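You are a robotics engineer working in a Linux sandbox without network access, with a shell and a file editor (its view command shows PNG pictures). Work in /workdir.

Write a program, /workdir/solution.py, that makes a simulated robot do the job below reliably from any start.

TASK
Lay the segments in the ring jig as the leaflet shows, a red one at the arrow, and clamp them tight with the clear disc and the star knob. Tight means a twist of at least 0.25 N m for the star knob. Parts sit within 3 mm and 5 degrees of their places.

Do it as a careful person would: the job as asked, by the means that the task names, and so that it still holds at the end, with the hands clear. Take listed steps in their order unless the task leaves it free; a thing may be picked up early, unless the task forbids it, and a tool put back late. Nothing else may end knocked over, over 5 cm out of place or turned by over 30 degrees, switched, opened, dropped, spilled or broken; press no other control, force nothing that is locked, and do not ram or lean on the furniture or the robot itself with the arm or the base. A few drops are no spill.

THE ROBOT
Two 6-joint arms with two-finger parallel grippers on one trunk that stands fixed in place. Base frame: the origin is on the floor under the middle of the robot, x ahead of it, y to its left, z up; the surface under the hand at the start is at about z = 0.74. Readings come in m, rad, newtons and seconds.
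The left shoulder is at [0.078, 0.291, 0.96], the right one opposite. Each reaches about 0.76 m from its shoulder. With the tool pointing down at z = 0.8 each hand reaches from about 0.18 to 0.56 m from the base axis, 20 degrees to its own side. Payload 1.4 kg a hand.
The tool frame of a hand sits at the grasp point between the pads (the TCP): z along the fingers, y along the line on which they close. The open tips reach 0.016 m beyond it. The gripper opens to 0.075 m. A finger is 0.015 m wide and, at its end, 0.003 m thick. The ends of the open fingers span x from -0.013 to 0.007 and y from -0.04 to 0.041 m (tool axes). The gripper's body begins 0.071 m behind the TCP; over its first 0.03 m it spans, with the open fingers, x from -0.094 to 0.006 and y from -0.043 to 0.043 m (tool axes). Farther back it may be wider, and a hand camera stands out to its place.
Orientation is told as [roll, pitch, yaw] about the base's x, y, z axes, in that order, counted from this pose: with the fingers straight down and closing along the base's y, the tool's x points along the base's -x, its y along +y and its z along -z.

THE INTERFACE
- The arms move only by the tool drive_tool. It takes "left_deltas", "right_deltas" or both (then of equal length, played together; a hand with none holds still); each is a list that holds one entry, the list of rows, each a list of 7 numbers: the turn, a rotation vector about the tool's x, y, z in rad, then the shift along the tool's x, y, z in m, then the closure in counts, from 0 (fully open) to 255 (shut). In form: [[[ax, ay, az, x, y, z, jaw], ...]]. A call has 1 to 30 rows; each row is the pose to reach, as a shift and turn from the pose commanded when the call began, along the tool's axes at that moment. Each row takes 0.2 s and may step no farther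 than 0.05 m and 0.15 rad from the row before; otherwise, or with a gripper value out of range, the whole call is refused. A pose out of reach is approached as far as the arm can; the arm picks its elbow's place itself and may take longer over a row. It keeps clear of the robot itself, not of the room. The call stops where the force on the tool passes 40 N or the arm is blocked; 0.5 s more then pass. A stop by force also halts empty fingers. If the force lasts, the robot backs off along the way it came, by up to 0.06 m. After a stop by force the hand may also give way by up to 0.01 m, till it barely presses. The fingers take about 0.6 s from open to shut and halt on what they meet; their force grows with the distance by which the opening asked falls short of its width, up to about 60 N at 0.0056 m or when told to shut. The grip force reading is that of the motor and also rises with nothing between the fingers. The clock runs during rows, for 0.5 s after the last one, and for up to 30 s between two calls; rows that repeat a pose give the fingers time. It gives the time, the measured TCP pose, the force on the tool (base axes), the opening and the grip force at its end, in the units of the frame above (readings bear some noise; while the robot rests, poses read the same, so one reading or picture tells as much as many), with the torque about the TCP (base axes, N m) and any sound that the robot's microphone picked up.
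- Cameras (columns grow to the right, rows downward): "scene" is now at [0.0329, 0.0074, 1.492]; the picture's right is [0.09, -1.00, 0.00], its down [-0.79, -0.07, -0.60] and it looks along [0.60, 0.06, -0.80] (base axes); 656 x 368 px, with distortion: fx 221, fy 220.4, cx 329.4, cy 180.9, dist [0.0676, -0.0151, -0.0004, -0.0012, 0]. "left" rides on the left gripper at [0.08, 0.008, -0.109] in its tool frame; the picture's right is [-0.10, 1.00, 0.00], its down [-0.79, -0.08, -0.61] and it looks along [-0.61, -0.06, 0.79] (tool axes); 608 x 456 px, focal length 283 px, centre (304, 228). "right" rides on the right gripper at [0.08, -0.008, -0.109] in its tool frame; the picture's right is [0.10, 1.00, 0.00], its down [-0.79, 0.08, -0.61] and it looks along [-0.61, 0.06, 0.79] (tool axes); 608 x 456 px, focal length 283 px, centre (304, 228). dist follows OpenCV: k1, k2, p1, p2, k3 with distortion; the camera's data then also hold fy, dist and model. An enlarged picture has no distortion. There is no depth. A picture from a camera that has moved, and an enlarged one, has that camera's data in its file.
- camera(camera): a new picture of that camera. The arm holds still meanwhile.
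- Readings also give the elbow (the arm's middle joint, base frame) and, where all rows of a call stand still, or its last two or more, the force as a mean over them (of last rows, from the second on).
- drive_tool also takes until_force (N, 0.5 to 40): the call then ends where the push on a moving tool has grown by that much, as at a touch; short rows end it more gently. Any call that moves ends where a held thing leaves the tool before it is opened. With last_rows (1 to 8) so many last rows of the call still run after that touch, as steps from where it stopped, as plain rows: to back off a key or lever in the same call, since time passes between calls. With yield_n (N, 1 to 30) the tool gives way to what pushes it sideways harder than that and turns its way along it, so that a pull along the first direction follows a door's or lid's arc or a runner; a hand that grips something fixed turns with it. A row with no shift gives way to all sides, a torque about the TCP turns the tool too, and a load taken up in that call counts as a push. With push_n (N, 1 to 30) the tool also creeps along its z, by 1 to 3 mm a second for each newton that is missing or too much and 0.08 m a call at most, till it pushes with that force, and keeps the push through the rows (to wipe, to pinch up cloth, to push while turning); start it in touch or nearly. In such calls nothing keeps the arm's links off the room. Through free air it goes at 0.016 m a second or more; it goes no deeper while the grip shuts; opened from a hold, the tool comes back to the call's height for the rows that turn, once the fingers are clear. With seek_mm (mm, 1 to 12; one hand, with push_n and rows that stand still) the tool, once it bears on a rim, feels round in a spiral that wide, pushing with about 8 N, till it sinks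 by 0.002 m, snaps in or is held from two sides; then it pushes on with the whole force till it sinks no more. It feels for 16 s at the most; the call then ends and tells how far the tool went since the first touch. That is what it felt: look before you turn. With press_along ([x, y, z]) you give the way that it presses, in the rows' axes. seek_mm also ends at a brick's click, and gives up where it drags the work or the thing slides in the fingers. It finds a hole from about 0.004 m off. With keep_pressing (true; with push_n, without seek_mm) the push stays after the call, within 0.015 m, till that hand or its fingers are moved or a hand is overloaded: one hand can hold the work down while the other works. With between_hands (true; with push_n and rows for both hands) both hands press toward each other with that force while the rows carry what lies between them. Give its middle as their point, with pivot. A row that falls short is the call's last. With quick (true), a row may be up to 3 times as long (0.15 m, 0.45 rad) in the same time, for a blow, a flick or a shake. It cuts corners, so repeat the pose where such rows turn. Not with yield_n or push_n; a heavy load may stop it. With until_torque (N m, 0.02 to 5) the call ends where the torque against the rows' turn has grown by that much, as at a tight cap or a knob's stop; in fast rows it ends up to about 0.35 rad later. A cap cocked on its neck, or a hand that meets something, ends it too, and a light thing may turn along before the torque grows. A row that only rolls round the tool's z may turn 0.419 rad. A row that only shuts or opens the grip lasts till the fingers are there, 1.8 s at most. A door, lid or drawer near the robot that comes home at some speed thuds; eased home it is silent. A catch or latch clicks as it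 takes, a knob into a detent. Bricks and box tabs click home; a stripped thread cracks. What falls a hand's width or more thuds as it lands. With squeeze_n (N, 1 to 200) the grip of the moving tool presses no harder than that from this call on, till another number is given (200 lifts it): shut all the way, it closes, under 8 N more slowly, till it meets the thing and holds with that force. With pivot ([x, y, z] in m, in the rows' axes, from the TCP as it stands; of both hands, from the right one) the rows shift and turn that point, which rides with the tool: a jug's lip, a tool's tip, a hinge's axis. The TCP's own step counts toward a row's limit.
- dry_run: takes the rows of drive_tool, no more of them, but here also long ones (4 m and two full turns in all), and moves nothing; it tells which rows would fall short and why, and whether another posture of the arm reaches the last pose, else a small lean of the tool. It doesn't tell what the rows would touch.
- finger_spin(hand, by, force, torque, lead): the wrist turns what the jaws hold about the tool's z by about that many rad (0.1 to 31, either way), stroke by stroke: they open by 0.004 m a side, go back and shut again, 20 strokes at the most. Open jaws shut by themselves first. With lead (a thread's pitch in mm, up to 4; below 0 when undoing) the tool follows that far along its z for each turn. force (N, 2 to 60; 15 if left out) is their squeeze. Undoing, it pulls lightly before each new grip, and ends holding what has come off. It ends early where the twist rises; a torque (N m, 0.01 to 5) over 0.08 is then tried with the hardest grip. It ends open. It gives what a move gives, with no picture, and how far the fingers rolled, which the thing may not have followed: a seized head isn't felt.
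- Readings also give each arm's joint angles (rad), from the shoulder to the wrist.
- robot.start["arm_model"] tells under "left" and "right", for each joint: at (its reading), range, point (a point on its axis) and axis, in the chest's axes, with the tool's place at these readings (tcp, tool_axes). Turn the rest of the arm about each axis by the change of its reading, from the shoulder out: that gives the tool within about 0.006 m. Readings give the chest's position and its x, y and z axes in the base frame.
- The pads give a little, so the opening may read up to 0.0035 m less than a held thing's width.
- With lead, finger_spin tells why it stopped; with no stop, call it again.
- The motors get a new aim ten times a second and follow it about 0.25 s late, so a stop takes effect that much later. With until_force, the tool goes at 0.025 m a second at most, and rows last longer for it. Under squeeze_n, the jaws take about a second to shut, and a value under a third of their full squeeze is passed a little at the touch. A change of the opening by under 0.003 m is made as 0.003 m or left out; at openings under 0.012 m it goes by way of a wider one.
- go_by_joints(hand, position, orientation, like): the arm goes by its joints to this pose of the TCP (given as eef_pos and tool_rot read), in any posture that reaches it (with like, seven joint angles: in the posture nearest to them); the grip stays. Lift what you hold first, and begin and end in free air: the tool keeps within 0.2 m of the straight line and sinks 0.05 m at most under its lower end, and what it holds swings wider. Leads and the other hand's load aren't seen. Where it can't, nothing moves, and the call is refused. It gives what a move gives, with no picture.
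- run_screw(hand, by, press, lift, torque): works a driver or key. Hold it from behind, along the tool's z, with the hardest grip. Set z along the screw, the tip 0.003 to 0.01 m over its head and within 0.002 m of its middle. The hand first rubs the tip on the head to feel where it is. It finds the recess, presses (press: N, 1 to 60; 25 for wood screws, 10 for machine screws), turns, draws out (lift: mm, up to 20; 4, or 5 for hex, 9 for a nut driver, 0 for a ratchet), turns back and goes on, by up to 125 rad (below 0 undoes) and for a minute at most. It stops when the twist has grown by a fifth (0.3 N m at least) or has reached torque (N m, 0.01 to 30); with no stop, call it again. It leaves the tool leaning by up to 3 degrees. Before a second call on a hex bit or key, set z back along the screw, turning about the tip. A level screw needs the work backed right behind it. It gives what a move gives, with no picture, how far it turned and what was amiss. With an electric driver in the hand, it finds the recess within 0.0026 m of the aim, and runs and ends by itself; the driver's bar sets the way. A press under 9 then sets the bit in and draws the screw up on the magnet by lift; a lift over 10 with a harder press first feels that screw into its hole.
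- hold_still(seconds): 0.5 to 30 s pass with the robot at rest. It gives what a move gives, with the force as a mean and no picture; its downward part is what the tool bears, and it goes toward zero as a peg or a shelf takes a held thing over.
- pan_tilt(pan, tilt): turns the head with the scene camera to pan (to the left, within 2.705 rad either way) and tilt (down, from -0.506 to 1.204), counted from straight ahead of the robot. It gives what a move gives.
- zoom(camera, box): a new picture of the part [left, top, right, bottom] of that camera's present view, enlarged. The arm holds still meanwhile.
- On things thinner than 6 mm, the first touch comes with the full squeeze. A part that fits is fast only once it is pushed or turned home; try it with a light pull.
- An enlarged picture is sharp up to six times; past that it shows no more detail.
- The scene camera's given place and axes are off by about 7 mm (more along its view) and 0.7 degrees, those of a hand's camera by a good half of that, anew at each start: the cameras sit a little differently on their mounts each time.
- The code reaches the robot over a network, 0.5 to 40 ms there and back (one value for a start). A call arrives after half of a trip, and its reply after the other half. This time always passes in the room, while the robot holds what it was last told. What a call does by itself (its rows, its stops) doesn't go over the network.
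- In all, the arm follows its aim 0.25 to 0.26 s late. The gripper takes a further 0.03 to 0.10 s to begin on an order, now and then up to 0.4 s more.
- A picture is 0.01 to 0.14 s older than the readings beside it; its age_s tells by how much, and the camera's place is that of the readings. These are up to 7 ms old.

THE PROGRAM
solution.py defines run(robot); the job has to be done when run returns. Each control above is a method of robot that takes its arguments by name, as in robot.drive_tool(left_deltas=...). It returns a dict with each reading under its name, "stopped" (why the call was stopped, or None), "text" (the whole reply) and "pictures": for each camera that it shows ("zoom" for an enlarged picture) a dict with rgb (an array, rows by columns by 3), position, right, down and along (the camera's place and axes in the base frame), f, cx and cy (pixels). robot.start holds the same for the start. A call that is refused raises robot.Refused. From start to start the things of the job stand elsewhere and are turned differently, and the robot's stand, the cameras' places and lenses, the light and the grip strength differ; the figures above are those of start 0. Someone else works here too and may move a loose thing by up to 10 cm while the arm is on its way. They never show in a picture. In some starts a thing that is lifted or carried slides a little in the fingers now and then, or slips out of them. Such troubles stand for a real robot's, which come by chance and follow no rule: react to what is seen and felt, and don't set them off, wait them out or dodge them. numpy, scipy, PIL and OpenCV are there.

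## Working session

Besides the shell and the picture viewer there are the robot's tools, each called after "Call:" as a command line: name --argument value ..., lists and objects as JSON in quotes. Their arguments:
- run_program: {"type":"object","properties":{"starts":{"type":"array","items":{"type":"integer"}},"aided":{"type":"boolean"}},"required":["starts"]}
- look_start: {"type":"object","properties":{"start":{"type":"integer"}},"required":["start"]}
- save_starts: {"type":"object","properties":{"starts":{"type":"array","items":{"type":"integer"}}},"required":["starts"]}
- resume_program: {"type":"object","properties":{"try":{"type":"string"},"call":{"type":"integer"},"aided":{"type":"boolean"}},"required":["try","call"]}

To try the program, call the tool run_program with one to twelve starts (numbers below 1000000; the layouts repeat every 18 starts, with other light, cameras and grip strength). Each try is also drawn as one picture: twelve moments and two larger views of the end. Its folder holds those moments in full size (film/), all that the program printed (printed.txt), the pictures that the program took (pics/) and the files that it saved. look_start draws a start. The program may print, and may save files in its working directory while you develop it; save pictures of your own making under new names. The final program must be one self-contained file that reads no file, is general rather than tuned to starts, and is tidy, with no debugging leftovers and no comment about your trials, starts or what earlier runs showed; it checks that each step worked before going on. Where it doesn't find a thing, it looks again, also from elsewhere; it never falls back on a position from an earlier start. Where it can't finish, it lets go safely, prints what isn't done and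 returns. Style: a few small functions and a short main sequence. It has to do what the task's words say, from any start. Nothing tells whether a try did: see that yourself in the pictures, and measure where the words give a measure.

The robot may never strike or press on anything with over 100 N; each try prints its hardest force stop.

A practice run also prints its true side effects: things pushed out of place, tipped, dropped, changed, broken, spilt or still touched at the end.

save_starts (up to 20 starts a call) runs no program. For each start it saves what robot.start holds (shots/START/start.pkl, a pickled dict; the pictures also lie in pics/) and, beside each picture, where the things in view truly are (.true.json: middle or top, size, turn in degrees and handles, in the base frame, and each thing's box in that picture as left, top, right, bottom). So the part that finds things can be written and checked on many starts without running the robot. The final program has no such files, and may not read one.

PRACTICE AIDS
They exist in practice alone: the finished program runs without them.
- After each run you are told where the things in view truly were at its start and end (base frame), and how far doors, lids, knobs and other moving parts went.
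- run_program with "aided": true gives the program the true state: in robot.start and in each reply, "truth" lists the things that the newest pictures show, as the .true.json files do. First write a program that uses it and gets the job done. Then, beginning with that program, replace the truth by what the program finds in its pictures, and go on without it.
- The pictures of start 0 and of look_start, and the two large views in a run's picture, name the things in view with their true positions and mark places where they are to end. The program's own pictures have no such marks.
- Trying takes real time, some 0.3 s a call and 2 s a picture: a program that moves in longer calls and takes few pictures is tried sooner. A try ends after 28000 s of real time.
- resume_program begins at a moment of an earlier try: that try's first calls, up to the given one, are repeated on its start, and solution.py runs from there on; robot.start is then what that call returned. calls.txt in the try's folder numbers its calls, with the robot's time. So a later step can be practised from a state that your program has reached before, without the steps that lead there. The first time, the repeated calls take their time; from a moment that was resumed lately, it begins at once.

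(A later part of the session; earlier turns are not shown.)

Call:
run_program --starts '[110,200,201,202,203,204,205,206,207,208,209,210]'

```text
start 110: the program ran to its end; ended at 24 s after 18 calls; force stops 0; side effects: none; picture: runs/042_start110/film.png
truly, at the start (base frame, m): ring jig middle [0.48, -0.14, 0.775], turned -90.0 degrees; red wood segment middle [0.497, 0.105, 0.768], turned 80.0 degrees; pale wood segment middle [0.393, 0.261, 0.763], turned -49.0 degrees; dark wood segment middle [0.565, 0.17, 0.768], turned -125.0 degrees; pale wood segment middle [0.334, -0.015, 0.75], turned 156.0 degrees; red wood segment middle [0.422, 0.155, 0.768], turned -90.0 degrees; pale wood segment middle [0.557, 0.099, 0.768], turned -93.0 degrees; dark wood segment middle [0.494, 0.327, 0.75], turned -20.0 degrees; pale wood segment middle [0.471, 0.045, 0.768], turned -34.0 degrees; red wood segment middle [0.56, 0.035, 0.768], turned -80.0 degrees; pale wood segment middle [0.473, 0.165, 0.768], turned -111.0 degrees; dark wood segment middle [0.346, 0.075, 0.75], turned 90.0 degrees; pale wood segment middle [0.549, 0.251, 0.768], turned 119.0 degrees; press disc middle [0.532, -0.472, 0.769], turned 91.0 degrees; star knob middle [0.45, -0.325, 0.769], turned -91.0 degrees; segment board middle [0.489, 0.127, 0.749], turned -87.0 degrees
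truly, at the end (base frame, m): ring jig middle [0.48, -0.14, 0.775], turned -90.0 degrees; red wood segment middle [0.497, 0.105, 0.768], turned 80.0 degrees; pale wood segment middle [0.393, 0.261, 0.763], turned -49.0 degrees; dark wood segment middle [0.565, 0.17, 0.768], turned -125.0 degrees; pale wood segment middle [0.334, -0.015, 0.75], turned 156.0 degrees; red wood segment middle [0.422, 0.155, 0.768], turned -90.0 degrees; pale wood segment middle [0.557, 0.099, 0.768], turned -93.0 degrees; dark wood segment middle [0.494, 0.327, 0.75], turned -20.0 degrees; pale wood segment middle [0.471, 0.045, 0.768], turned -34.0 degrees; red wood segment middle [0.56, 0.035, 0.768], turned -80.0 degrees; pale wood segment middle [0.473, 0.165, 0.768], turned -111.0 degrees; dark wood segment middle [0.346, 0.075, 0.75], turned 90.0 degrees; pale wood segment middle [0.549, 0.251, 0.768], turned 119.0 degrees; press disc middle [0.532, -0.472, 0.769], turned 91.0 degrees; star knob middle [0.45, -0.325, 0.769], turned -91.0 degrees; press board middle [0.488, -0.421, 0.753], turned -91.0 degrees
FRIC left [0.006 0.011 0.009 0.008 0.01  0.006] right [0.005 0.015 0.019 0.019 0.008 0.005]

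start 200: the program ran to its end; ended at 24 s after 18 calls; force stops 0; side effects: none; picture: runs/042_start200/film.png
truly, at the start (base frame, m): ring jig middle [0.48, -0.14, 0.775], turned -90.0 degrees; red wood segment middle [0.497, 0.105, 0.768], turned 80.0 degrees; pale wood segment middle [0.393, 0.261, 0.763], turned -49.0 degrees; dark wood segment middle [0.565, 0.17, 0.768], turned -125.0 degrees; pale wood segment middle [0.334, -0.015, 0.75], turned 156.0 degrees; red wood segment middle [0.422, 0.155, 0.768], turned -90.0 degrees; pale wood segment middle [0.557, 0.099, 0.768], turned -93.0 degrees; dark wood segment middle [0.494, 0.327, 0.75], turned -20.0 degrees; pale wood segment middle [0.471, 0.045, 0.768], turned -34.0 degrees; red wood segment middle [0.56, 0.035, 0.768], turned -80.0 degrees; pale wood segment middle [0.473, 0.165, 0.768], turned -111.0 degrees; dark wood segment middle [0.346, 0.075, 0.75], turned 90.0 degrees; pale wood segment middle [0.549, 0.251, 0.768], turned 119.0 degrees; press disc middle [0.532, -0.472, 0.769], turned 91.0 degrees; star knob middle [0.45, -0.325, 0.769], turned -91.0 degrees; segment board middle [0.489, 0.127, 0.749], turned -87.0 degrees
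truly, at the end (base frame, m): ring jig middle [0.48, -0.14, 0.775], turned -90.0 degrees; red wood segment middle [0.497, 0.105, 0.768], turned 80.0 degrees; pale wood segment middle [0.393, 0.261, 0.763], turned -49.0 degrees; dark wood segment middle [0.565, 0.17, 0.768], turned -125.0 degrees; pale wood segment middle [0.334, -0.015, 0.75], turned 156.0 degrees; red wood segment middle [0.422, 0.155, 0.768], turned -90.0 degrees; pale wood segment middle [0.557, 0.099, 0.768], turned -93.0 degrees; dark wood segment middle [0.494, 0.327, 0.75], turned -20.0 degrees; pale wood segment middle [0.471, 0.045, 0.768], turned -34.0 degrees; red wood segment middle [0.56, 0.035, 0.768], turned -80.0 degrees; pale wood segment middle [0.473, 0.165, 0.768], turned -111.0 degrees; dark wood segment middle [0.346, 0.075, 0.75], turned 90.0 degrees; pale wood segment middle [0.549, 0.251, 0.768], turned 119.0 degrees; press disc middle [0.532, -0.472, 0.769], turned 91.0 degrees; star knob middle [0.45, -0.325, 0.769], turned -91.0 degrees; segment board middle [0.489, 0.127, 0.749], turned -87.0 degrees
FRIC left [0.007 0.007 0.009 0.014 0.016 0.012] right [0.003 0.011 0.008 0.015 0.008 0.007]

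start 201: the program ran to its end; ended at 24 s after 18 calls; force stops 0; side effects: none; picture: runs/042_start201/film.png
truly, at the start (base frame, m): ring jig middle [0.48, -0.19, 0.775], turned -90.0 degrees; red wood segment middle [0.474, 0.027, 0.768], turned -9.0 degrees; pale wood segment middle [0.424, 0.235, 0.754], turned 164.0 degrees; dark wood segment middle [0.58, 0.144, 0.768], turned -161.0 degrees; pale wood segment middle [0.424, -0.026, 0.768], turned -83.0 degrees; red wood segment middle [0.424, 0.102, 0.768], turned -93.0 degrees; pale wood segment middle [0.543, 0.061, 0.768], turned 175.0 degrees; dark wood segment middle [0.479, 0.221, 0.754], turned -170.0 degrees; pale wood segment middle [0.49, -0.026, 0.768], turned -90.0 degrees; red wood segment middle [0.556, -0.026, 0.768], turned -83.0 degrees; pale wood segment middle [0.49, 0.102, 0.768], turned -93.0 degrees; dark wood segment middle [0.424, 0.038, 0.768], turned -96.0 degrees; pale wood segment middle [0.58, 0.238, 0.755], turned -16.0 degrees; press disc middle [0.477, -0.547, 0.769], turned -165.0 degrees; star knob middle [0.424, -0.393, 0.769], turned -56.0 degrees; segment board middle [0.49, 0.07, 0.749], turned -90.0 degrees
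truly, at the end (base frame, m): ring jig middle [0.48, -0.19, 0.775], turned -90.0 degrees; red wood segment middle [0.474, 0.027, 0.768], turned -9.0 degrees; pale wood segment middle [0.424, 0.235, 0.754], turned 164.0 degrees; dark wood segment middle [0.58, 0.144, 0.768], turned -161.0 degrees; pale wood segment middle [0.424, -0.026, 0.768], turned -83.0 degrees; red wood segment middle [0.424, 0.102, 0.768], turned -93.0 degrees; pale wood segment middle [0.543, 0.061, 0.768], turned 175.0 degrees; dark wood segment middle [0.479, 0.221, 0.754], turned -170.0 degrees; pale wood segment middle [0.49, -0.026, 0.768], turned -90.0 degrees; red wood segment middle [0.556, -0.026, 0.768], turned -83.0 degrees; pale wood segment middle [0.49, 0.102, 0.768], turned -93.0 degrees; dark wood segment middle [0.424, 0.038, 0.768], turned -96.0 degrees; pale wood segment middle [0.58, 0.238, 0.755], turned -16.0 degrees; press disc middle [0.477, -0.547, 0.769], turned -165.0 degrees; star knob middle [0.424, -0.393, 0.769], turned -56.0 degrees
FRIC left [0.006 0.015 0.014 0.015 0.011 0.008] right [0.005 0.01  0.01  0.01  0.01  0.007]

start 202: the program ran to its end; ended at 24 s after 18 calls; force stops 0; side effects: none; picture: runs/042_start202/film.png
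truly, at the start (base frame, m): ring jig middle [0.48, -0.24, 0.775], turned -90.0 degrees; red wood segment middle [0.489, -0.005, 0.768], turned -91.0 degrees; pale wood segment middle [0.399, 0.134, 0.768], turned -115.0 degrees; dark wood segment middle [0.55, 0.064, 0.768], turned -85.0 degrees; pale wood segment middle [0.37, -0.093, 0.755], turned -79.0 degrees; red wood segment middle [0.418, 0.053, 0.768], turned -88.0 degrees; pale wood segment middle [0.555, 0.0, 0.768], turned -91.0 degrees; dark wood segment middle [0.483, 0.149, 0.768], turned -107.0 degrees; pale wood segment middle [0.494, -0.069, 0.768], turned -85.0 degrees; red wood segment middle [0.546, -0.076, 0.768], turned -143.0 degrees; pale wood segment middle [0.486, 0.085, 0.768], turned -143.0 degrees; dark wood segment middle [0.437, -0.02, 0.768], turned -159.0 degrees; pale wood segment middle [0.576, 0.196, 0.754], turned 150.0 degrees; press disc middle [0.501, -0.567, 0.769], turned -83.0 degrees; star knob middle [0.406, -0.454, 0.769], turned 172.0 degrees; segment board middle [0.487, 0.026, 0.749], turned -85.0 degrees
truly, at the end (base frame, m): ring jig middle [0.48, -0.24, 0.775], turned -90.0 degrees; red wood segment middle [0.489, -0.005, 0.768], turned -91.0 degrees; pale wood segment middle [0.399, 0.134, 0.768], turned -115.0 degrees; dark wood segment middle [0.55, 0.064, 0.768], turned -85.0 degrees; pale wood segment middle [0.37, -0.093, 0.755], turned -79.0 degrees; red wood segment middle [0.418, 0.053, 0.768], turned -88.0 degrees; pale wood segment middle [0.555, 0.0, 0.768], turned -91.0 degrees; dark wood segment middle [0.483, 0.149, 0.768], turned -107.0 degrees; pale wood segment middle [0.494, -0.069, 0.768], turned -85.0 degrees; red wood segment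 middle [0.546, -0.076, 0.768], turned -143.0 degrees; pale wood segment middle [0.486, 0.085, 0.768], turned -143.0 degrees; dark wood segment middle [0.437, -0.02, 0.768], turned -159.0 degrees; pale wood segment middle [0.576, 0.196, 0.754], turned 150.0 degrees; press disc middle [0.501, -0.567, 0.769], turned -83.0 degrees; star knob middle [0.406, -0.454, 0.769], turned 172.0 degrees
FRIC left [0.005 0.01  0.011 0.012 0.007 0.005] right [0.004 0.01  0.008 0.008 0.01  0.009]

start 203: the program ran to its end; ended at 24 s after 18 calls; force stops 0; side effects: none; picture: runs/042_start203/film.png
truly, at the start (base frame, m): ring jig middle [0.48, -0.14, 0.775], turned -90.0 degrees; red wood segment middle [0.482, 0.105, 0.768], turned 111.0 degrees; pale wood segment middle [0.442, 0.238, 0.768], turned -92.0 degrees; dark wood segment middle [0.566, 0.16, 0.768], turned -96.0 degrees; pale wood segment middle [0.35, -0.021, 0.75], turned 96.0 degrees; red wood segment middle [0.434, 0.175, 0.768], turned -99.0 degrees; pale wood segment middle [0.551, 0.102, 0.768], turned -20.0 degrees; dark wood segment middle [0.507, 0.231, 0.768], turned -92.0 degrees; pale wood segment middle [0.505, 0.024, 0.768], turned 83.0 degrees; red wood segment middle [0.578, 0.023, 0.768], turned 102.0 degrees; pale wood segment middle [0.515, 0.169, 0.768], turned 17.0 degrees; dark wood segment middle [0.402, 0.123, 0.768], turned 146.0 degrees; pale wood segment middle [0.561, 0.312, 0.75], turned -89.0 degrees; press disc middle [0.484, -0.496, 0.769], turned -110.0 degrees; star knob middle [0.476, -0.337, 0.769], turned -92.0 degrees; segment board middle [0.496, 0.135, 0.749], turned -96.0 degrees
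truly, at the end (base frame, m): ring jig middle [0.48, -0.14, 0.775], turned -90.0 degrees; red wood segment middle [0.482, 0.105, 0.768], turned 111.0 degrees; pale wood segment middle [0.442, 0.238, 0.768], turned -92.0 degrees; dark wood segment middle [0.566, 0.16, 0.768], turned -96.0 degrees; pale wood segment middle [0.35, -0.021, 0.75], turned 96.0 degrees; red wood segment middle [0.434, 0.175, 0.768], turned -99.0 degrees; pale wood segment middle [0.551, 0.102, 0.768], turned -20.0 degrees; dark wood segment middle [0.507, 0.231, 0.768], turned -92.0 degrees; pale wood segment middle [0.505, 0.024, 0.768], turned 83.0 degrees; red wood segment middle [0.578, 0.023, 0.768], turned 102.0 degrees; pale wood segment middle [0.515, 0.169, 0.768], turned 17.0 degrees; dark wood segment middle [0.402, 0.123, 0.768], turned 146.0 degrees; pale wood segment middle [0.561, 0.312, 0.75], turned -89.0 degrees; press disc middle [0.484, -0.496, 0.769], turned -110.0 degrees; star knob middle [0.476, -0.337, 0.769], turned -92.0 degrees; segment board middle [0.496, 0.135, 0.749], turned -96.0 degrees
FRIC left [0.003 0.014 0.016 0.018 0.01  0.008] right [0.004 0.012 0.014 0.015 0.005 0.005]

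start 204: the program ran to its end; ended at 24 s after 18 calls; force stops 0; side effects: none; picture: runs/042_start204/film.png
truly, at the start (base frame, m): ring jig middle [0.464, -0.203, 0.775], turned 88.0 degrees; red wood segment middle [0.497, 0.035, 0.768], turned -99.0 degrees; pale wood segment middle [0.414, 0.182, 0.768], turned 27.0 degrees; dark wood segment middle [0.629, 0.107, 0.754], turned 88.0 degrees; pale wood segment middle [0.348, -0.048, 0.75], turned -8.0 degrees; red wood segment middle [0.376, 0.148, 0.755], turned 63.0 degrees; pale wood segment middle [0.591, 0.03, 0.768], turned -173.0 degrees; dark wood segment middle [0.503, 0.163, 0.768], turned -89.0 degrees; pale wood segment middle [0.494, -0.029, 0.768], turned -93.0 degrees; red wood segment middle [0.56, -0.032, 0.768], turned -86.0 degrees; pale wood segment middle [0.5, 0.099, 0.768], turned -96.0 degrees; dark wood segment middle [0.418, 0.044, 0.768], turned -18.0 degrees; pale wood segment middle [0.563, 0.233, 0.754], turned 162.0 degrees; press disc middle [0.52, -0.504, 0.769], turned -166.0 degrees; star knob middle [0.408, -0.351, 0.769], turned -5.0 degrees; segment board middle [0.498, 0.067, 0.749], turned -93.0 degrees
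truly, at the end (base frame, m): ring jig middle [0.464, -0.203, 0.775], turned 88.0 degrees; red wood segment middle [0.497, 0.035, 0.768], turned -99.0 degrees; pale wood segment middle [0.414, 0.182, 0.768], turned 27.0 degrees; dark wood segment middle [0.629, 0.107, 0.754], turned 88.0 degrees; pale wood segment middle [0.348, -0.048, 0.75], turned -8.0 degrees; red wood segment middle [0.376, 0.148, 0.755], turned 63.0 degrees; pale wood segment middle [0.591, 0.03, 0.768], turned -173.0 degrees; dark wood segment middle [0.503, 0.163, 0.768], turned -89.0 degrees; pale wood segment middle [0.494, -0.029, 0.768], turned -93.0 degrees; red wood segment middle [0.56, -0.032, 0.768], turned -86.0 degrees; pale wood segment middle [0.5, 0.099, 0.768], turned -96.0 degrees; dark wood segment middle [0.418, 0.044, 0.768], turned -18.0 degrees; pale wood segment middle [0.563, 0.233, 0.754], turned 162.0 degrees; press disc middle [0.52, -0.504, 0.769], turned -166.0 degrees; star knob middle [0.408, -0.351, 0.769], turned -5.0 degrees
FRIC left [0.006 0.014 0.015 0.015 0.014 0.009] right [0.006 0.017 0.018 0.014 0.012 0.009]

start 205: the program ran to its end; ended at 25 s after 18 calls; force stops 0; side effects: none; picture: runs/042_start205/film.png
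truly, at the start (base frame, m): ring jig middle [0.48, -0.09, 0.775], turned -90.0 degrees; red wood segment middle [0.49, 0.138, 0.768], turned -96.0 degrees; pale wood segment middle [0.424, 0.266, 0.768], turned -86.0 degrees; dark wood segment middle [0.556, 0.202, 0.768], turned -90.0 degrees; pale wood segment middle [0.424, 0.074, 0.768], turned -83.0 degrees; red wood segment middle [0.424, 0.202, 0.768], turned -93.0 degrees; pale wood segment middle [0.556, 0.138, 0.768], turned -96.0 degrees; dark wood segment middle [0.49, 0.266, 0.768], turned -86.0 degrees; pale wood segment middle [0.49, 0.074, 0.768], turned -90.0 degrees; red wood segment middle [0.57, 0.06, 0.768], turned 83.0 degrees; pale wood segment middle [0.49, 0.202, 0.768], turned -93.0 degrees; dark wood segment middle [0.424, 0.138, 0.768], turned -96.0 degrees; pale wood segment middle [0.556, 0.266, 0.768], turned -86.0 degrees; press disc middle [0.432, -0.445, 0.769], turned -122.0 degrees; star knob middle [0.401, -0.292, 0.769], turned -117.0 degrees; segment board middle [0.49, 0.17, 0.749], turned -90.0 degrees
truly, at the end (base frame, m): ring jig middle [0.48, -0.09, 0.775], turned -90.0 degrees; red wood segment middle [0.49, 0.138, 0.768], turned -96.0 degrees; pale wood segment middle [0.424, 0.266, 0.768], turned -86.0 degrees; dark wood segment middle [0.556, 0.202, 0.768], turned -90.0 degrees; pale wood segment middle [0.424, 0.074, 0.768], turned -83.0 degrees; red wood segment middle [0.424, 0.202, 0.768], turned -93.0 degrees; pale wood segment middle [0.556, 0.138, 0.768], turned -96.0 degrees; dark wood segment middle [0.49, 0.266, 0.768], turned -86.0 degrees; pale wood segment middle [0.49, 0.074, 0.768], turned -90.0 degrees; red wood segment middle [0.57, 0.06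, 0.768], turned 83.0 degrees; pale wood segment middle [0.49, 0.202, 0.768], turned -93.0 degrees; dark wood segment middle [0.424, 0.138, 0.768], turned -96.0 degrees; pale wood segment middle [0.556, 0.266, 0.768], turned -86.0 degrees; press disc middle [0.432, -0.445, 0.769], turned -122.0 degrees; star knob middle [0.401, -0.292, 0.769], turned -117.0 degrees; segment board middle [0.49, 0.17, 0.749], turned -90.0 degrees
FRIC left [0.004 0.012 0.011 0.01  0.006 0.007] right [0.002 0.012 0.014 0.012 0.004 0.006]

start 206: the program ran to its end; ended at 24 s after 18 calls; force stops 0; side effects: none; picture: runs/042_start206/film.png
truly, at the start (base frame, m): ring jig middle [0.48, -0.14, 0.775], turned -90.0 degrees; red wood segment middle [0.49, 0.088, 0.768], turned -96.0 degrees; pale wood segment middle [0.434, 0.303, 0.75], turned -4.0 degrees; dark wood segment middle [0.556, 0.152, 0.768], turned -90.0 degrees; pale wood segment middle [0.424, 0.024, 0.768], turned -83.0 degrees; red wood segment middle [0.401, 0.167, 0.768], turned -25.0 degrees; pale wood segment middle [0.587, 0.081, 0.768], turned 97.0 degrees; dark wood segment middle [0.49, 0.216, 0.768], turned -86.0 degrees; pale wood segment middle [0.49, 0.024, 0.768], turned -90.0 degrees; red wood segment middle [0.626, 0.024, 0.75], turned -98.0 degrees; pale wood segment middle [0.49, 0.152, 0.768], turned -93.0 degrees; dark wood segment middle [0.361, 0.085, 0.755], turned -99.0 degrees; pale wood segment middle [0.556, 0.216, 0.768], turned -86.0 degrees; press disc middle [0.486, -0.503, 0.769], turned -100.0 degrees; star knob middle [0.45, -0.332, 0.769], turned 66.0 degrees; segment board middle [0.49, 0.12, 0.749], turned -90.0 degrees
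truly, at the end (base frame, m): ring jig middle [0.48, -0.14, 0.775], turned -90.0 degrees; red wood segment middle [0.49, 0.088, 0.768], turned -96.0 degrees; pale wood segment middle [0.434, 0.303, 0.75], turned -4.0 degrees; dark wood segment middle [0.556, 0.152, 0.768], turned -90.0 degrees; pale wood segment middle [0.424, 0.024, 0.768], turned -83.0 degrees; red wood segment middle [0.401, 0.167, 0.768], turned -25.0 degrees; pale wood segment middle [0.587, 0.081, 0.768], turned 97.0 degrees; dark wood segment middle [0.49, 0.216, 0.768], turned -86.0 degrees; pale wood segment middle [0.49, 0.024, 0.768], turned -90.0 degrees; red wood segment middle [0.626, 0.024, 0.75], turned -98.0 degrees; pale wood segment middle [0.49, 0.152, 0.768], turned -93.0 degrees; dark wood segment middle [0.361, 0.085, 0.755], turned -99.0 degrees; pale wood segment middle [0.556, 0.216, 0.768], turned -86.0 degrees; press disc middle [0.486, -0.503, 0.769], turned -100.0 degrees; star knob middle [0.45, -0.332, 0.769], turned 66.0 degrees; segment board middle [0.49, 0.12, 0.749], turned -90.0 degrees
FRIC left [0.003 0.01  0.005 0.01  0.012 0.007] right [0.004 0.009 0.01  0.008 0.01  0.006]

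start 207: the program ran to its end; ended at 24 s after 18 calls; force stops 0; side effects: none; picture: runs/042_start207/film.png
truly, at the start (base frame, m): ring jig middle [0.48, -0.09, 0.775], turned -90.0 degrees; red wood segment middle [0.49, 0.138, 0.768], turned -96.0 degrees; pale wood segment middle [0.424, 0.299, 0.768], turned -128.0 degrees; dark wood segment middle [0.556, 0.202, 0.768], turned -90.0 degrees; pale wood segment middle [0.347, 0.091, 0.75], turned 141.0 degrees; red wood segment middle [0.424, 0.202, 0.768], turned -93.0 degrees; pale wood segment middle [0.556, 0.138, 0.768], turned -96.0 degrees; dark wood segment middle [0.489, 0.289, 0.768], turned -154.0 degrees; pale wood segment middle [0.49, 0.074, 0.768], turned -90.0 degrees; red wood segment middle [0.556, 0.074, 0.768], turned -83.0 degrees; pale wood segment middle [0.49, 0.202, 0.768], turned -93.0 degrees; dark wood segment middle [0.424, 0.138, 0.768], turned -96.0 degrees; pale wood segment middle [0.571, 0.324, 0.754], turned 152.0 degrees; press disc middle [0.485, -0.398, 0.769], turned -90.0 degrees; star knob middle [0.392, -0.241, 0.769], turned -147.0 degrees; segment board middle [0.49, 0.17, 0.749], turned -90.0 degrees
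truly, at the end (base frame, m): ring jig middle [0.48, -0.09, 0.775], turned -90.0 degrees; red wood segment middle [0.49, 0.138, 0.768], turned -96.0 degrees; pale wood segment middle [0.424, 0.299, 0.768], turned -128.0 degrees; dark wood segment middle [0.556, 0.202, 0.768], turned -90.0 degrees; pale wood segment middle [0.347, 0.091, 0.75], turned 141.0 degrees; red wood segment middle [0.424, 0.202, 0.768], turned -93.0 degrees; pale wood segment middle [0.556, 0.138, 0.768], turned -96.0 degrees; dark wood segment middle [0.489, 0.289, 0.768], turned -154.0 degrees; pale wood segment middle [0.49, 0.074, 0.768], turned -90.0 degrees; red wood segment middle [0.556, 0.074, 0.768], turned -83.0 degrees; pale wood segment middle [0.49, 0.202, 0.768], turned -93.0 degrees; dark wood segment middle [0.424, 0.138, 0.768], turned -96.0 degrees; pale wood segment middle [0.571, 0.324, 0.754], turned 152.0 degrees; press disc middle [0.485, -0.398, 0.769], turned -90.0 degrees; star knob middle [0.392, -0.241, 0.769], turned -147.0 degrees; segment board middle [0.49, 0.17, 0.749], turned -90.0 degrees
FRIC left [0.006 0.011 0.011 0.012 0.011 0.008] right [0.004 0.008 0.005 0.008 0.008 0.006]

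start 208: the program ran to its end; ended at 23 s after 18 calls; force stops 0; side effects: none; picture: runs/042_start208/film.png
truly, at the start (base frame, m): ring jig middle [0.48, -0.09, 0.775], turned -90.0 degrees; red wood segment middle [0.49, 0.138, 0.768], turned -96.0 degrees; pale wood segment middle [0.424, 0.266, 0.768], turned -86.0 degrees; dark wood segment middle [0.556, 0.202, 0.768], turned -90.0 degrees; pale wood segment middle [0.424, 0.074, 0.768], turned -83.0 degrees; red wood segment middle [0.424, 0.202, 0.768], turned -93.0 degrees; pale wood segment middle [0.556, 0.138, 0.768], turned -96.0 degrees; dark wood segment middle [0.489, 0.284, 0.768], turned 143.0 degrees; pale wood segment middle [0.5, 0.079, 0.768], turned 155.0 degrees; red wood segment middle [0.615, 0.037, 0.755], turned -124.0 degrees; pale wood segment middle [0.49, 0.202, 0.768], turned -93.0 degrees; dark wood segment middle [0.352, 0.147, 0.755], turned 56.0 degrees; pale wood segment middle [0.581, 0.293, 0.768], turned 28.0 degrees; press disc middle [0.447, -0.42, 0.769], turned -135.0 degrees; star knob middle [0.447, -0.263, 0.769], turned -90.0 degrees; segment board middle [0.49, 0.17, 0.749], turned -90.0 degrees
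truly, at the end (base frame, m): ring jig middle [0.48, -0.09, 0.775], turned -90.0 degrees; red wood segment middle [0.49, 0.138, 0.768], turned -96.0 degrees; pale wood segment middle [0.424, 0.266, 0.768], turned -86.0 degrees; dark wood segment middle [0.556, 0.202, 0.768], turned -90.0 degrees; pale wood segment middle [0.424, 0.074, 0.768], turned -83.0 degrees; red wood segment middle [0.424, 0.202, 0.768], turned -93.0 degrees; pale wood segment middle [0.556, 0.138, 0.768], turned -96.0 degrees; dark wood segment middle [0.489, 0.284, 0.768], turned 143.0 degrees; pale wood segment middle [0.5, 0.079, 0.768], turned 155.0 degrees; red wood segment middle [0.615, 0.037, 0.755], turned -124.0 degrees; pale wood segment middle [0.49, 0.202, 0.768], turned -93.0 degrees; dark wood segment middle [0.352, 0.147, 0.755], turned 56.0 degrees; pale wood segment middle [0.581, 0.293, 0.768], turned 28.0 degrees; press disc middle [0.447, -0.42, 0.769], turned -135.0 degrees; star knob middle [0.447, -0.263, 0.769], turned -90.0 degrees; segment board middle [0.49, 0.17, 0.749], turned -90.0 degrees
FRIC left [0.005 0.011 0.013 0.013 0.008 0.005] right [0.004 0.013 0.011 0.011 0.008 0.007]

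start 209: the program ran to its end; ended at 24 s after 18 calls; force stops 0; side effects: none; picture: runs/042_start209/film.png
truly, at the start (base frame, m): ring jig middle [0.48, -0.04, 0.775], turned -90.0 degrees; red wood segment middle [0.498, 0.195, 0.768], turned -98.0 degrees; pale wood segment middle [0.423, 0.341, 0.768], turned -165.0 degrees; dark wood segment middle [0.566, 0.256, 0.768], turned -92.0 degrees; pale wood segment middle [0.363, 0.103, 0.75], turned 6.0 degrees; red wood segment middle [0.434, 0.261, 0.768], turned -95.0 degrees; pale wood segment middle [0.583, 0.196, 0.768], turned -86.0 degrees; dark wood segment middle [0.505, 0.385, 0.755], turned 5.0 degrees; pale wood segment middle [0.495, 0.131, 0.768], turned -92.0 degrees; red wood segment middle [0.547, 0.103, 0.768], turned -14.0 degrees; pale wood segment middle [0.514, 0.251, 0.768], turned 167.0 degrees; dark wood segment middle [0.432, 0.197, 0.768], turned -98.0 degrees; pale wood segment middle [0.569, 0.32, 0.768], turned -88.0 degrees; press disc middle [0.498, -0.336, 0.769], turned -85.0 degrees; star knob middle [0.421, -0.189, 0.769], turned -112.0 degrees; segment board middle [0.499, 0.227, 0.749], turned -92.0 degrees
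truly, at the end (base frame, m): ring jig middle [0.48, -0.04, 0.775], turned -90.0 degrees; red wood segment middle [0.498, 0.195, 0.768], turned -98.0 degrees; pale wood segment middle [0.423, 0.341, 0.768], turned -165.0 degrees; dark wood segment middle [0.566, 0.256, 0.768], turned -92.0 degrees; pale wood segment middle [0.363, 0.103, 0.75], turned 6.0 degrees; red wood segment middle [0.434, 0.261, 0.768], turned -95.0 degrees; pale wood segment middle [0.583, 0.196, 0.768], turned -86.0 degrees; dark wood segment middle [0.505, 0.385, 0.755], turned 5.0 degrees; pale wood segment middle [0.495, 0.131, 0.768], turned -92.0 degrees; red wood segment middle [0.547, 0.103, 0.768], turned -14.0 degrees; pale wood segment middle [0.514, 0.251, 0.768], turned 167.0 degrees; dark wood segment middle [0.432, 0.197, 0.768], turned -98.0 degrees; pale wood segment middle [0.569, 0.32, 0.768], turned -88.0 degrees; press disc middle [0.498, -0.336, 0.769], turned -85.0 degrees; star knob middle [0.421, -0.189, 0.769], turned -112.0 degrees; segment board middle [0.499, 0.227, 0.749], turned -92.0 degrees
FRIC left [0.006 0.013 0.018 0.017 0.01  0.007] right [0.005 0.014 0.013 0.012 0.012 0.009]

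start 210: the program ran to its end; ended at 24 s after 18 calls; force stops 0; side effects: none; picture: runs/042_start210/film.png
truly, at the start (base frame, m): ring jig middle [0.512, -0.231, 0.775], turned 0.0 degrees; red wood segment middle [0.505, 0.025, 0.768], turned -100.0 degrees; pale wood segment middle [0.504, 0.215, 0.754], turned 137.0 degrees; dark wood segment middle [0.633, 0.056, 0.754], turned 66.0 degrees; pale wood segment middle [0.348, -0.056, 0.75], turned -141.0 degrees; red wood segment middle [0.361, 0.108, 0.75], turned -156.0 degrees; pale wood segment middle [0.6, 0.013, 0.768], turned -164.0 degrees; dark wood segment middle [0.54, 0.154, 0.768], turned -68.0 degrees; pale wood segment middle [0.49, -0.052, 0.768], turned -29.0 degrees; red wood segment middle [0.593, -0.063, 0.768], turned -53.0 degrees; pale wood segment middle [0.545, 0.091, 0.768], turned 161.0 degrees; dark wood segment middle [0.439, 0.03, 0.768], turned -100.0 degrees; pale wood segment middle [0.607, 0.15, 0.768], turned -33.0 degrees; press disc middle [0.48, -0.556, 0.769], turned -20.0 degrees; star knob middle [0.455, -0.42, 0.769], turned -89.0 degrees; segment board middle [0.508, 0.057, 0.749], turned -94.0 degrees
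truly, at the end (base frame, m): ring jig middle [0.512, -0.231, 0.775], turned 0.0 degrees; red wood segment middle [0.505, 0.025, 0.768], turned -100.0 degrees; pale wood segment middle [0.504, 0.215, 0.754], turned 137.0 degrees; dark wood segment middle [0.633, 0.056, 0.754], turned 66.0 degrees; pale wood segment middle [0.348, -0.056, 0.75], turned -141.0 degrees; red wood segment middle [0.361, 0.108, 0.75], turned -156.0 degrees; pale wood segment middle [0.6, 0.013, 0.768], turned -164.0 degrees; dark wood segment middle [0.54, 0.154, 0.768], turned -68.0 degrees; pale wood segment middle [0.49, -0.052, 0.768], turned -29.0 degrees; red wood segment middle [0.593, -0.063, 0.768], turned -53.0 degrees; pale wood segment middle [0.545, 0.091, 0.768], turned 161.0 degrees; dark wood segment middle [0.439, 0.03, 0.768], turned -100.0 degrees; pale wood segment middle [0.607, 0.15, 0.768], turned -33.0 degrees; press disc middle [0.48, -0.556, 0.769], turned -20.0 degrees; star knob middle [0.455, -0.42, 0.769], turned -89.0 degrees
FRIC left [0.006 0.01  0.007 0.012 0.011 0.006] right [0.    0.011 0.009 0.009 0.009 0.004]
```

```bash
cd /workdir && cp final_034.py solution.py; cat t21.py; cat offline.py; cat mklib.sh ed.py; ls shots | tr '\n' ' '; nproc
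```

```text
from offline import *
import time,sys
np.set_printoptions(precision=3,suppress=True,linewidth=190)
start=pickle.load(open('shots/0/start.pkl','rb'))
class R: start=start
deg=lambda c:np.degrees(np.arccos(np.clip(c,-1,1)))
def play(T,arms):
    out=[]; stalls=0
    for step in range(40):
        if T.due=='knob' and T.topmost.kind=='knob': break
        try: m=choose_move(arms,T,.3*max(stalls-1,0))
        except Trouble as e: out.append(f'STUCK {e}'); break
        g=m.grasp; tool=m.part.pose@g['entry']; k=m.part.kind; room=(g['opening']-g['width'])/2; tilt=deg(g['entry'][:3,2]@g['pose'][:3,2])
        o=f'{k[:1] if m.part.shape is SEGMENT else k}{m.arm.side[0].upper()} c{m.cost:.1f} w{g["width"]*1e3:.0f}'+(f' r{room*1e3:.0f}' if room<.0085 else '')+(f' TILT{tilt:.0f}' if tilt>1 else '')+f' l{deg(-tool[2,2]):.0f}'
        T.loose.remove(m.part); H=T.heights(); c=seat_costs(m.arm,T,k,H,g['pose'][None])[0]; stalls+=1
        if c.min()<NEVER and k==T.due:
            stalls=0
            if k in SEATED: T.topmost=Part(k,T.jig@seats(k)[0])
            else: p=np.nonzero(np.array(PATTERN)==k)[0][c.argmin()]; T.filled.append(p); T.fixed.add(apply(T.pockets[p],SEGMENT.corners)); o+=f'>{p}({c.min():.1f})'
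        else:
            c,i,tool=plan_release(m.arm,m.part.shape,np.array([g]),rest_places(arms,T,k),H)
            q=Part(k,tool@inv(g['pose'])); q.turn_up(Z); p=q.pose; tip=deg(p[2,2]); drop=apply(p,m.part.shape.corners)[:,2].min()-H.under(p[:3,3])
            p=frame(swing_onto(p[:3,2],Z)@p[:3,:3],[*p[:2,3],H.under(p[:3,3])+.01]); T.loose.append(Part(k,p))
            o+=f'>{p[:2,3].round(2)}'+(f' tip{tip:.0f} drop{drop*1e3:.0f} l{deg(-tool[2,2]):.0f}' if tip>1 or drop>.0005 else '')
        out.append(o)
    return out
if __name__=='__main__':
  for s in map(int,sys.argv[1:]):
    d=pickle.load(open(f'runs/010_start{s}/data.pkl','rb')); r=FakeRobot(d)
    T=Table(r,0); T.survey(); arms=[Arm(R,x) for x in('left','right')]; t0=time.time(); out=play(T,arms)
    print(s,len(out),f'{time.time()-t0:.0f}s',' | '.join(out))
from lib import *
import pickle
wrap=lambda a:(a+np.pi)%(2*np.pi)-np.pi
class FakeRobot:
    def __init__(s,d): s.d=d; s.whole=View(d['whole'],camera_pose(d['whole'])); s.n=0
    def pan_tilt(s,**k): pass
    def camera(s,**k): return {'pictures':{'scene':s.d['whole']}}
    def zoom(s,camera,box):
        s.n+=1
        p=s.whole.ground(np.reshape(box,(2,2)).mean(0),TABLE+.02)
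        if (box[2]-box[0])/s.whole.f>.8: return {'pictures':{'zoom':s.d['wide']}}
        def off(t):
            v=View(t,camera_pose(t)); return (abs(v.pixels(p)-[328,184])-[328,184]).max()
        return {'pictures':{'zoom':min(s.d['tiles'],key=off)}}
def draw(v,poses,shape=SEGMENT,k=2,im=None,col=(0,255,0)):
    if im is None: im=cv2.resize(v.rgb[...,::-1],None,fx=k,fy=k,interpolation=cv2.INTER_CUBIC)
    for p in np.reshape(poses,(-1,4,4)):
        _,_,_,_,seen=find_edges(v,shape,p[None],2.5)
        for u in v.pixels(apply(p,shape.points))[seen[0]>0]: cv2.circle(im,tuple((((u+.5)*k-.5)*8).astype(int).tolist()),8,col,-1,cv2.LINE_AA,3)
    return im
def crop(v,pose,shape=SEGMENT,r=45,k=2,text=''):
    im=draw(v,pose,shape,k); u=v.pixels(pose[:3,3])*k
    c=cv2.getRectSubPix(im,(2*r*k,2*r*k),tuple(u.tolist())); cv2.putText(c,text,(3,14),0,.5,(255,0,255),1); return c
import json,glob
class Replay:
    """serves the scene zooms of a run by nearest view"""
    def __init__(s,run):
        s.run=run; s.all=[]
        for f in sorted(glob.glob(f'runs/{run}/pics/*.json')):
            if 'true' in f: continue
            p=json.load(open(f))
            if p['position'][2]>1.3: p['n']=int(f.split('/')[-1].split('_')[0]); p['file']=f.replace('json','png'); p['kind']=f[-9:-5]; s.all.append(p)
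        s.whole=[p for p in s.all if p['kind']!='zoom'][-1]; s.since=0
    def load(s,p): return dict(p,rgb=cv2.imread(p['file'])[...,::-1].copy())
    def pan_tilt(s,**k): pass
    def camera(s,**k): return {'pictures':{'scene':s.load(s.whole)}}
    def zoom(s,camera,box):
        w=View(s.load(s.whole),camera_pose(s.whole)); p=w.ground(np.reshape(box,(2,2)).mean(0),TABLE+.02); f=w.f*656/(box[2]-box[0])
        def off(t):
            l=(p-t['position'])@camera_pose(t)[:3,:3]
            return norm(l[:2]/l[2]*t['f']+[t['cx']-328,t['cy']-184])+1000*abs(np.log(t['f']/f))+(0 if s.since<=t['n']<s.since+12 else 300)
        return {'pictures':{'zoom':s.load(min((t for t in s.all if t['kind']=='zoom'),key=off))}}
cd /workdir; cat src/a_geom.py src/b_shapes.py src/c_view.py src/d_arm.py src/f_table.py $(ls src/g_*.py src/h_*.py src/i_*.py src/j_*.py 2>/dev/null) > lib0.py; (cat lib0.py; echo "def dev(*a): pass") > lib.py
def sub(f,a,b,n=1):
    f='src/'+f+'.py' if '/' not in f else f
    s=open(f).read(); assert s.count(a)==n,(f,a,s.count(a)); open(f,'w').write(s.replace(a,b))
def cut(f,a,b,new):
    f='src/'+f+'.py'
    s=open(f).read(); i=s.index(a); j=s.index(b,i) if b else len(s); open(f,'w').write(s[:i]+new+s[j:])
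0 1 10 11 12 13 14 15 16 17 2 3 4 5 6 7 8 9 2
```

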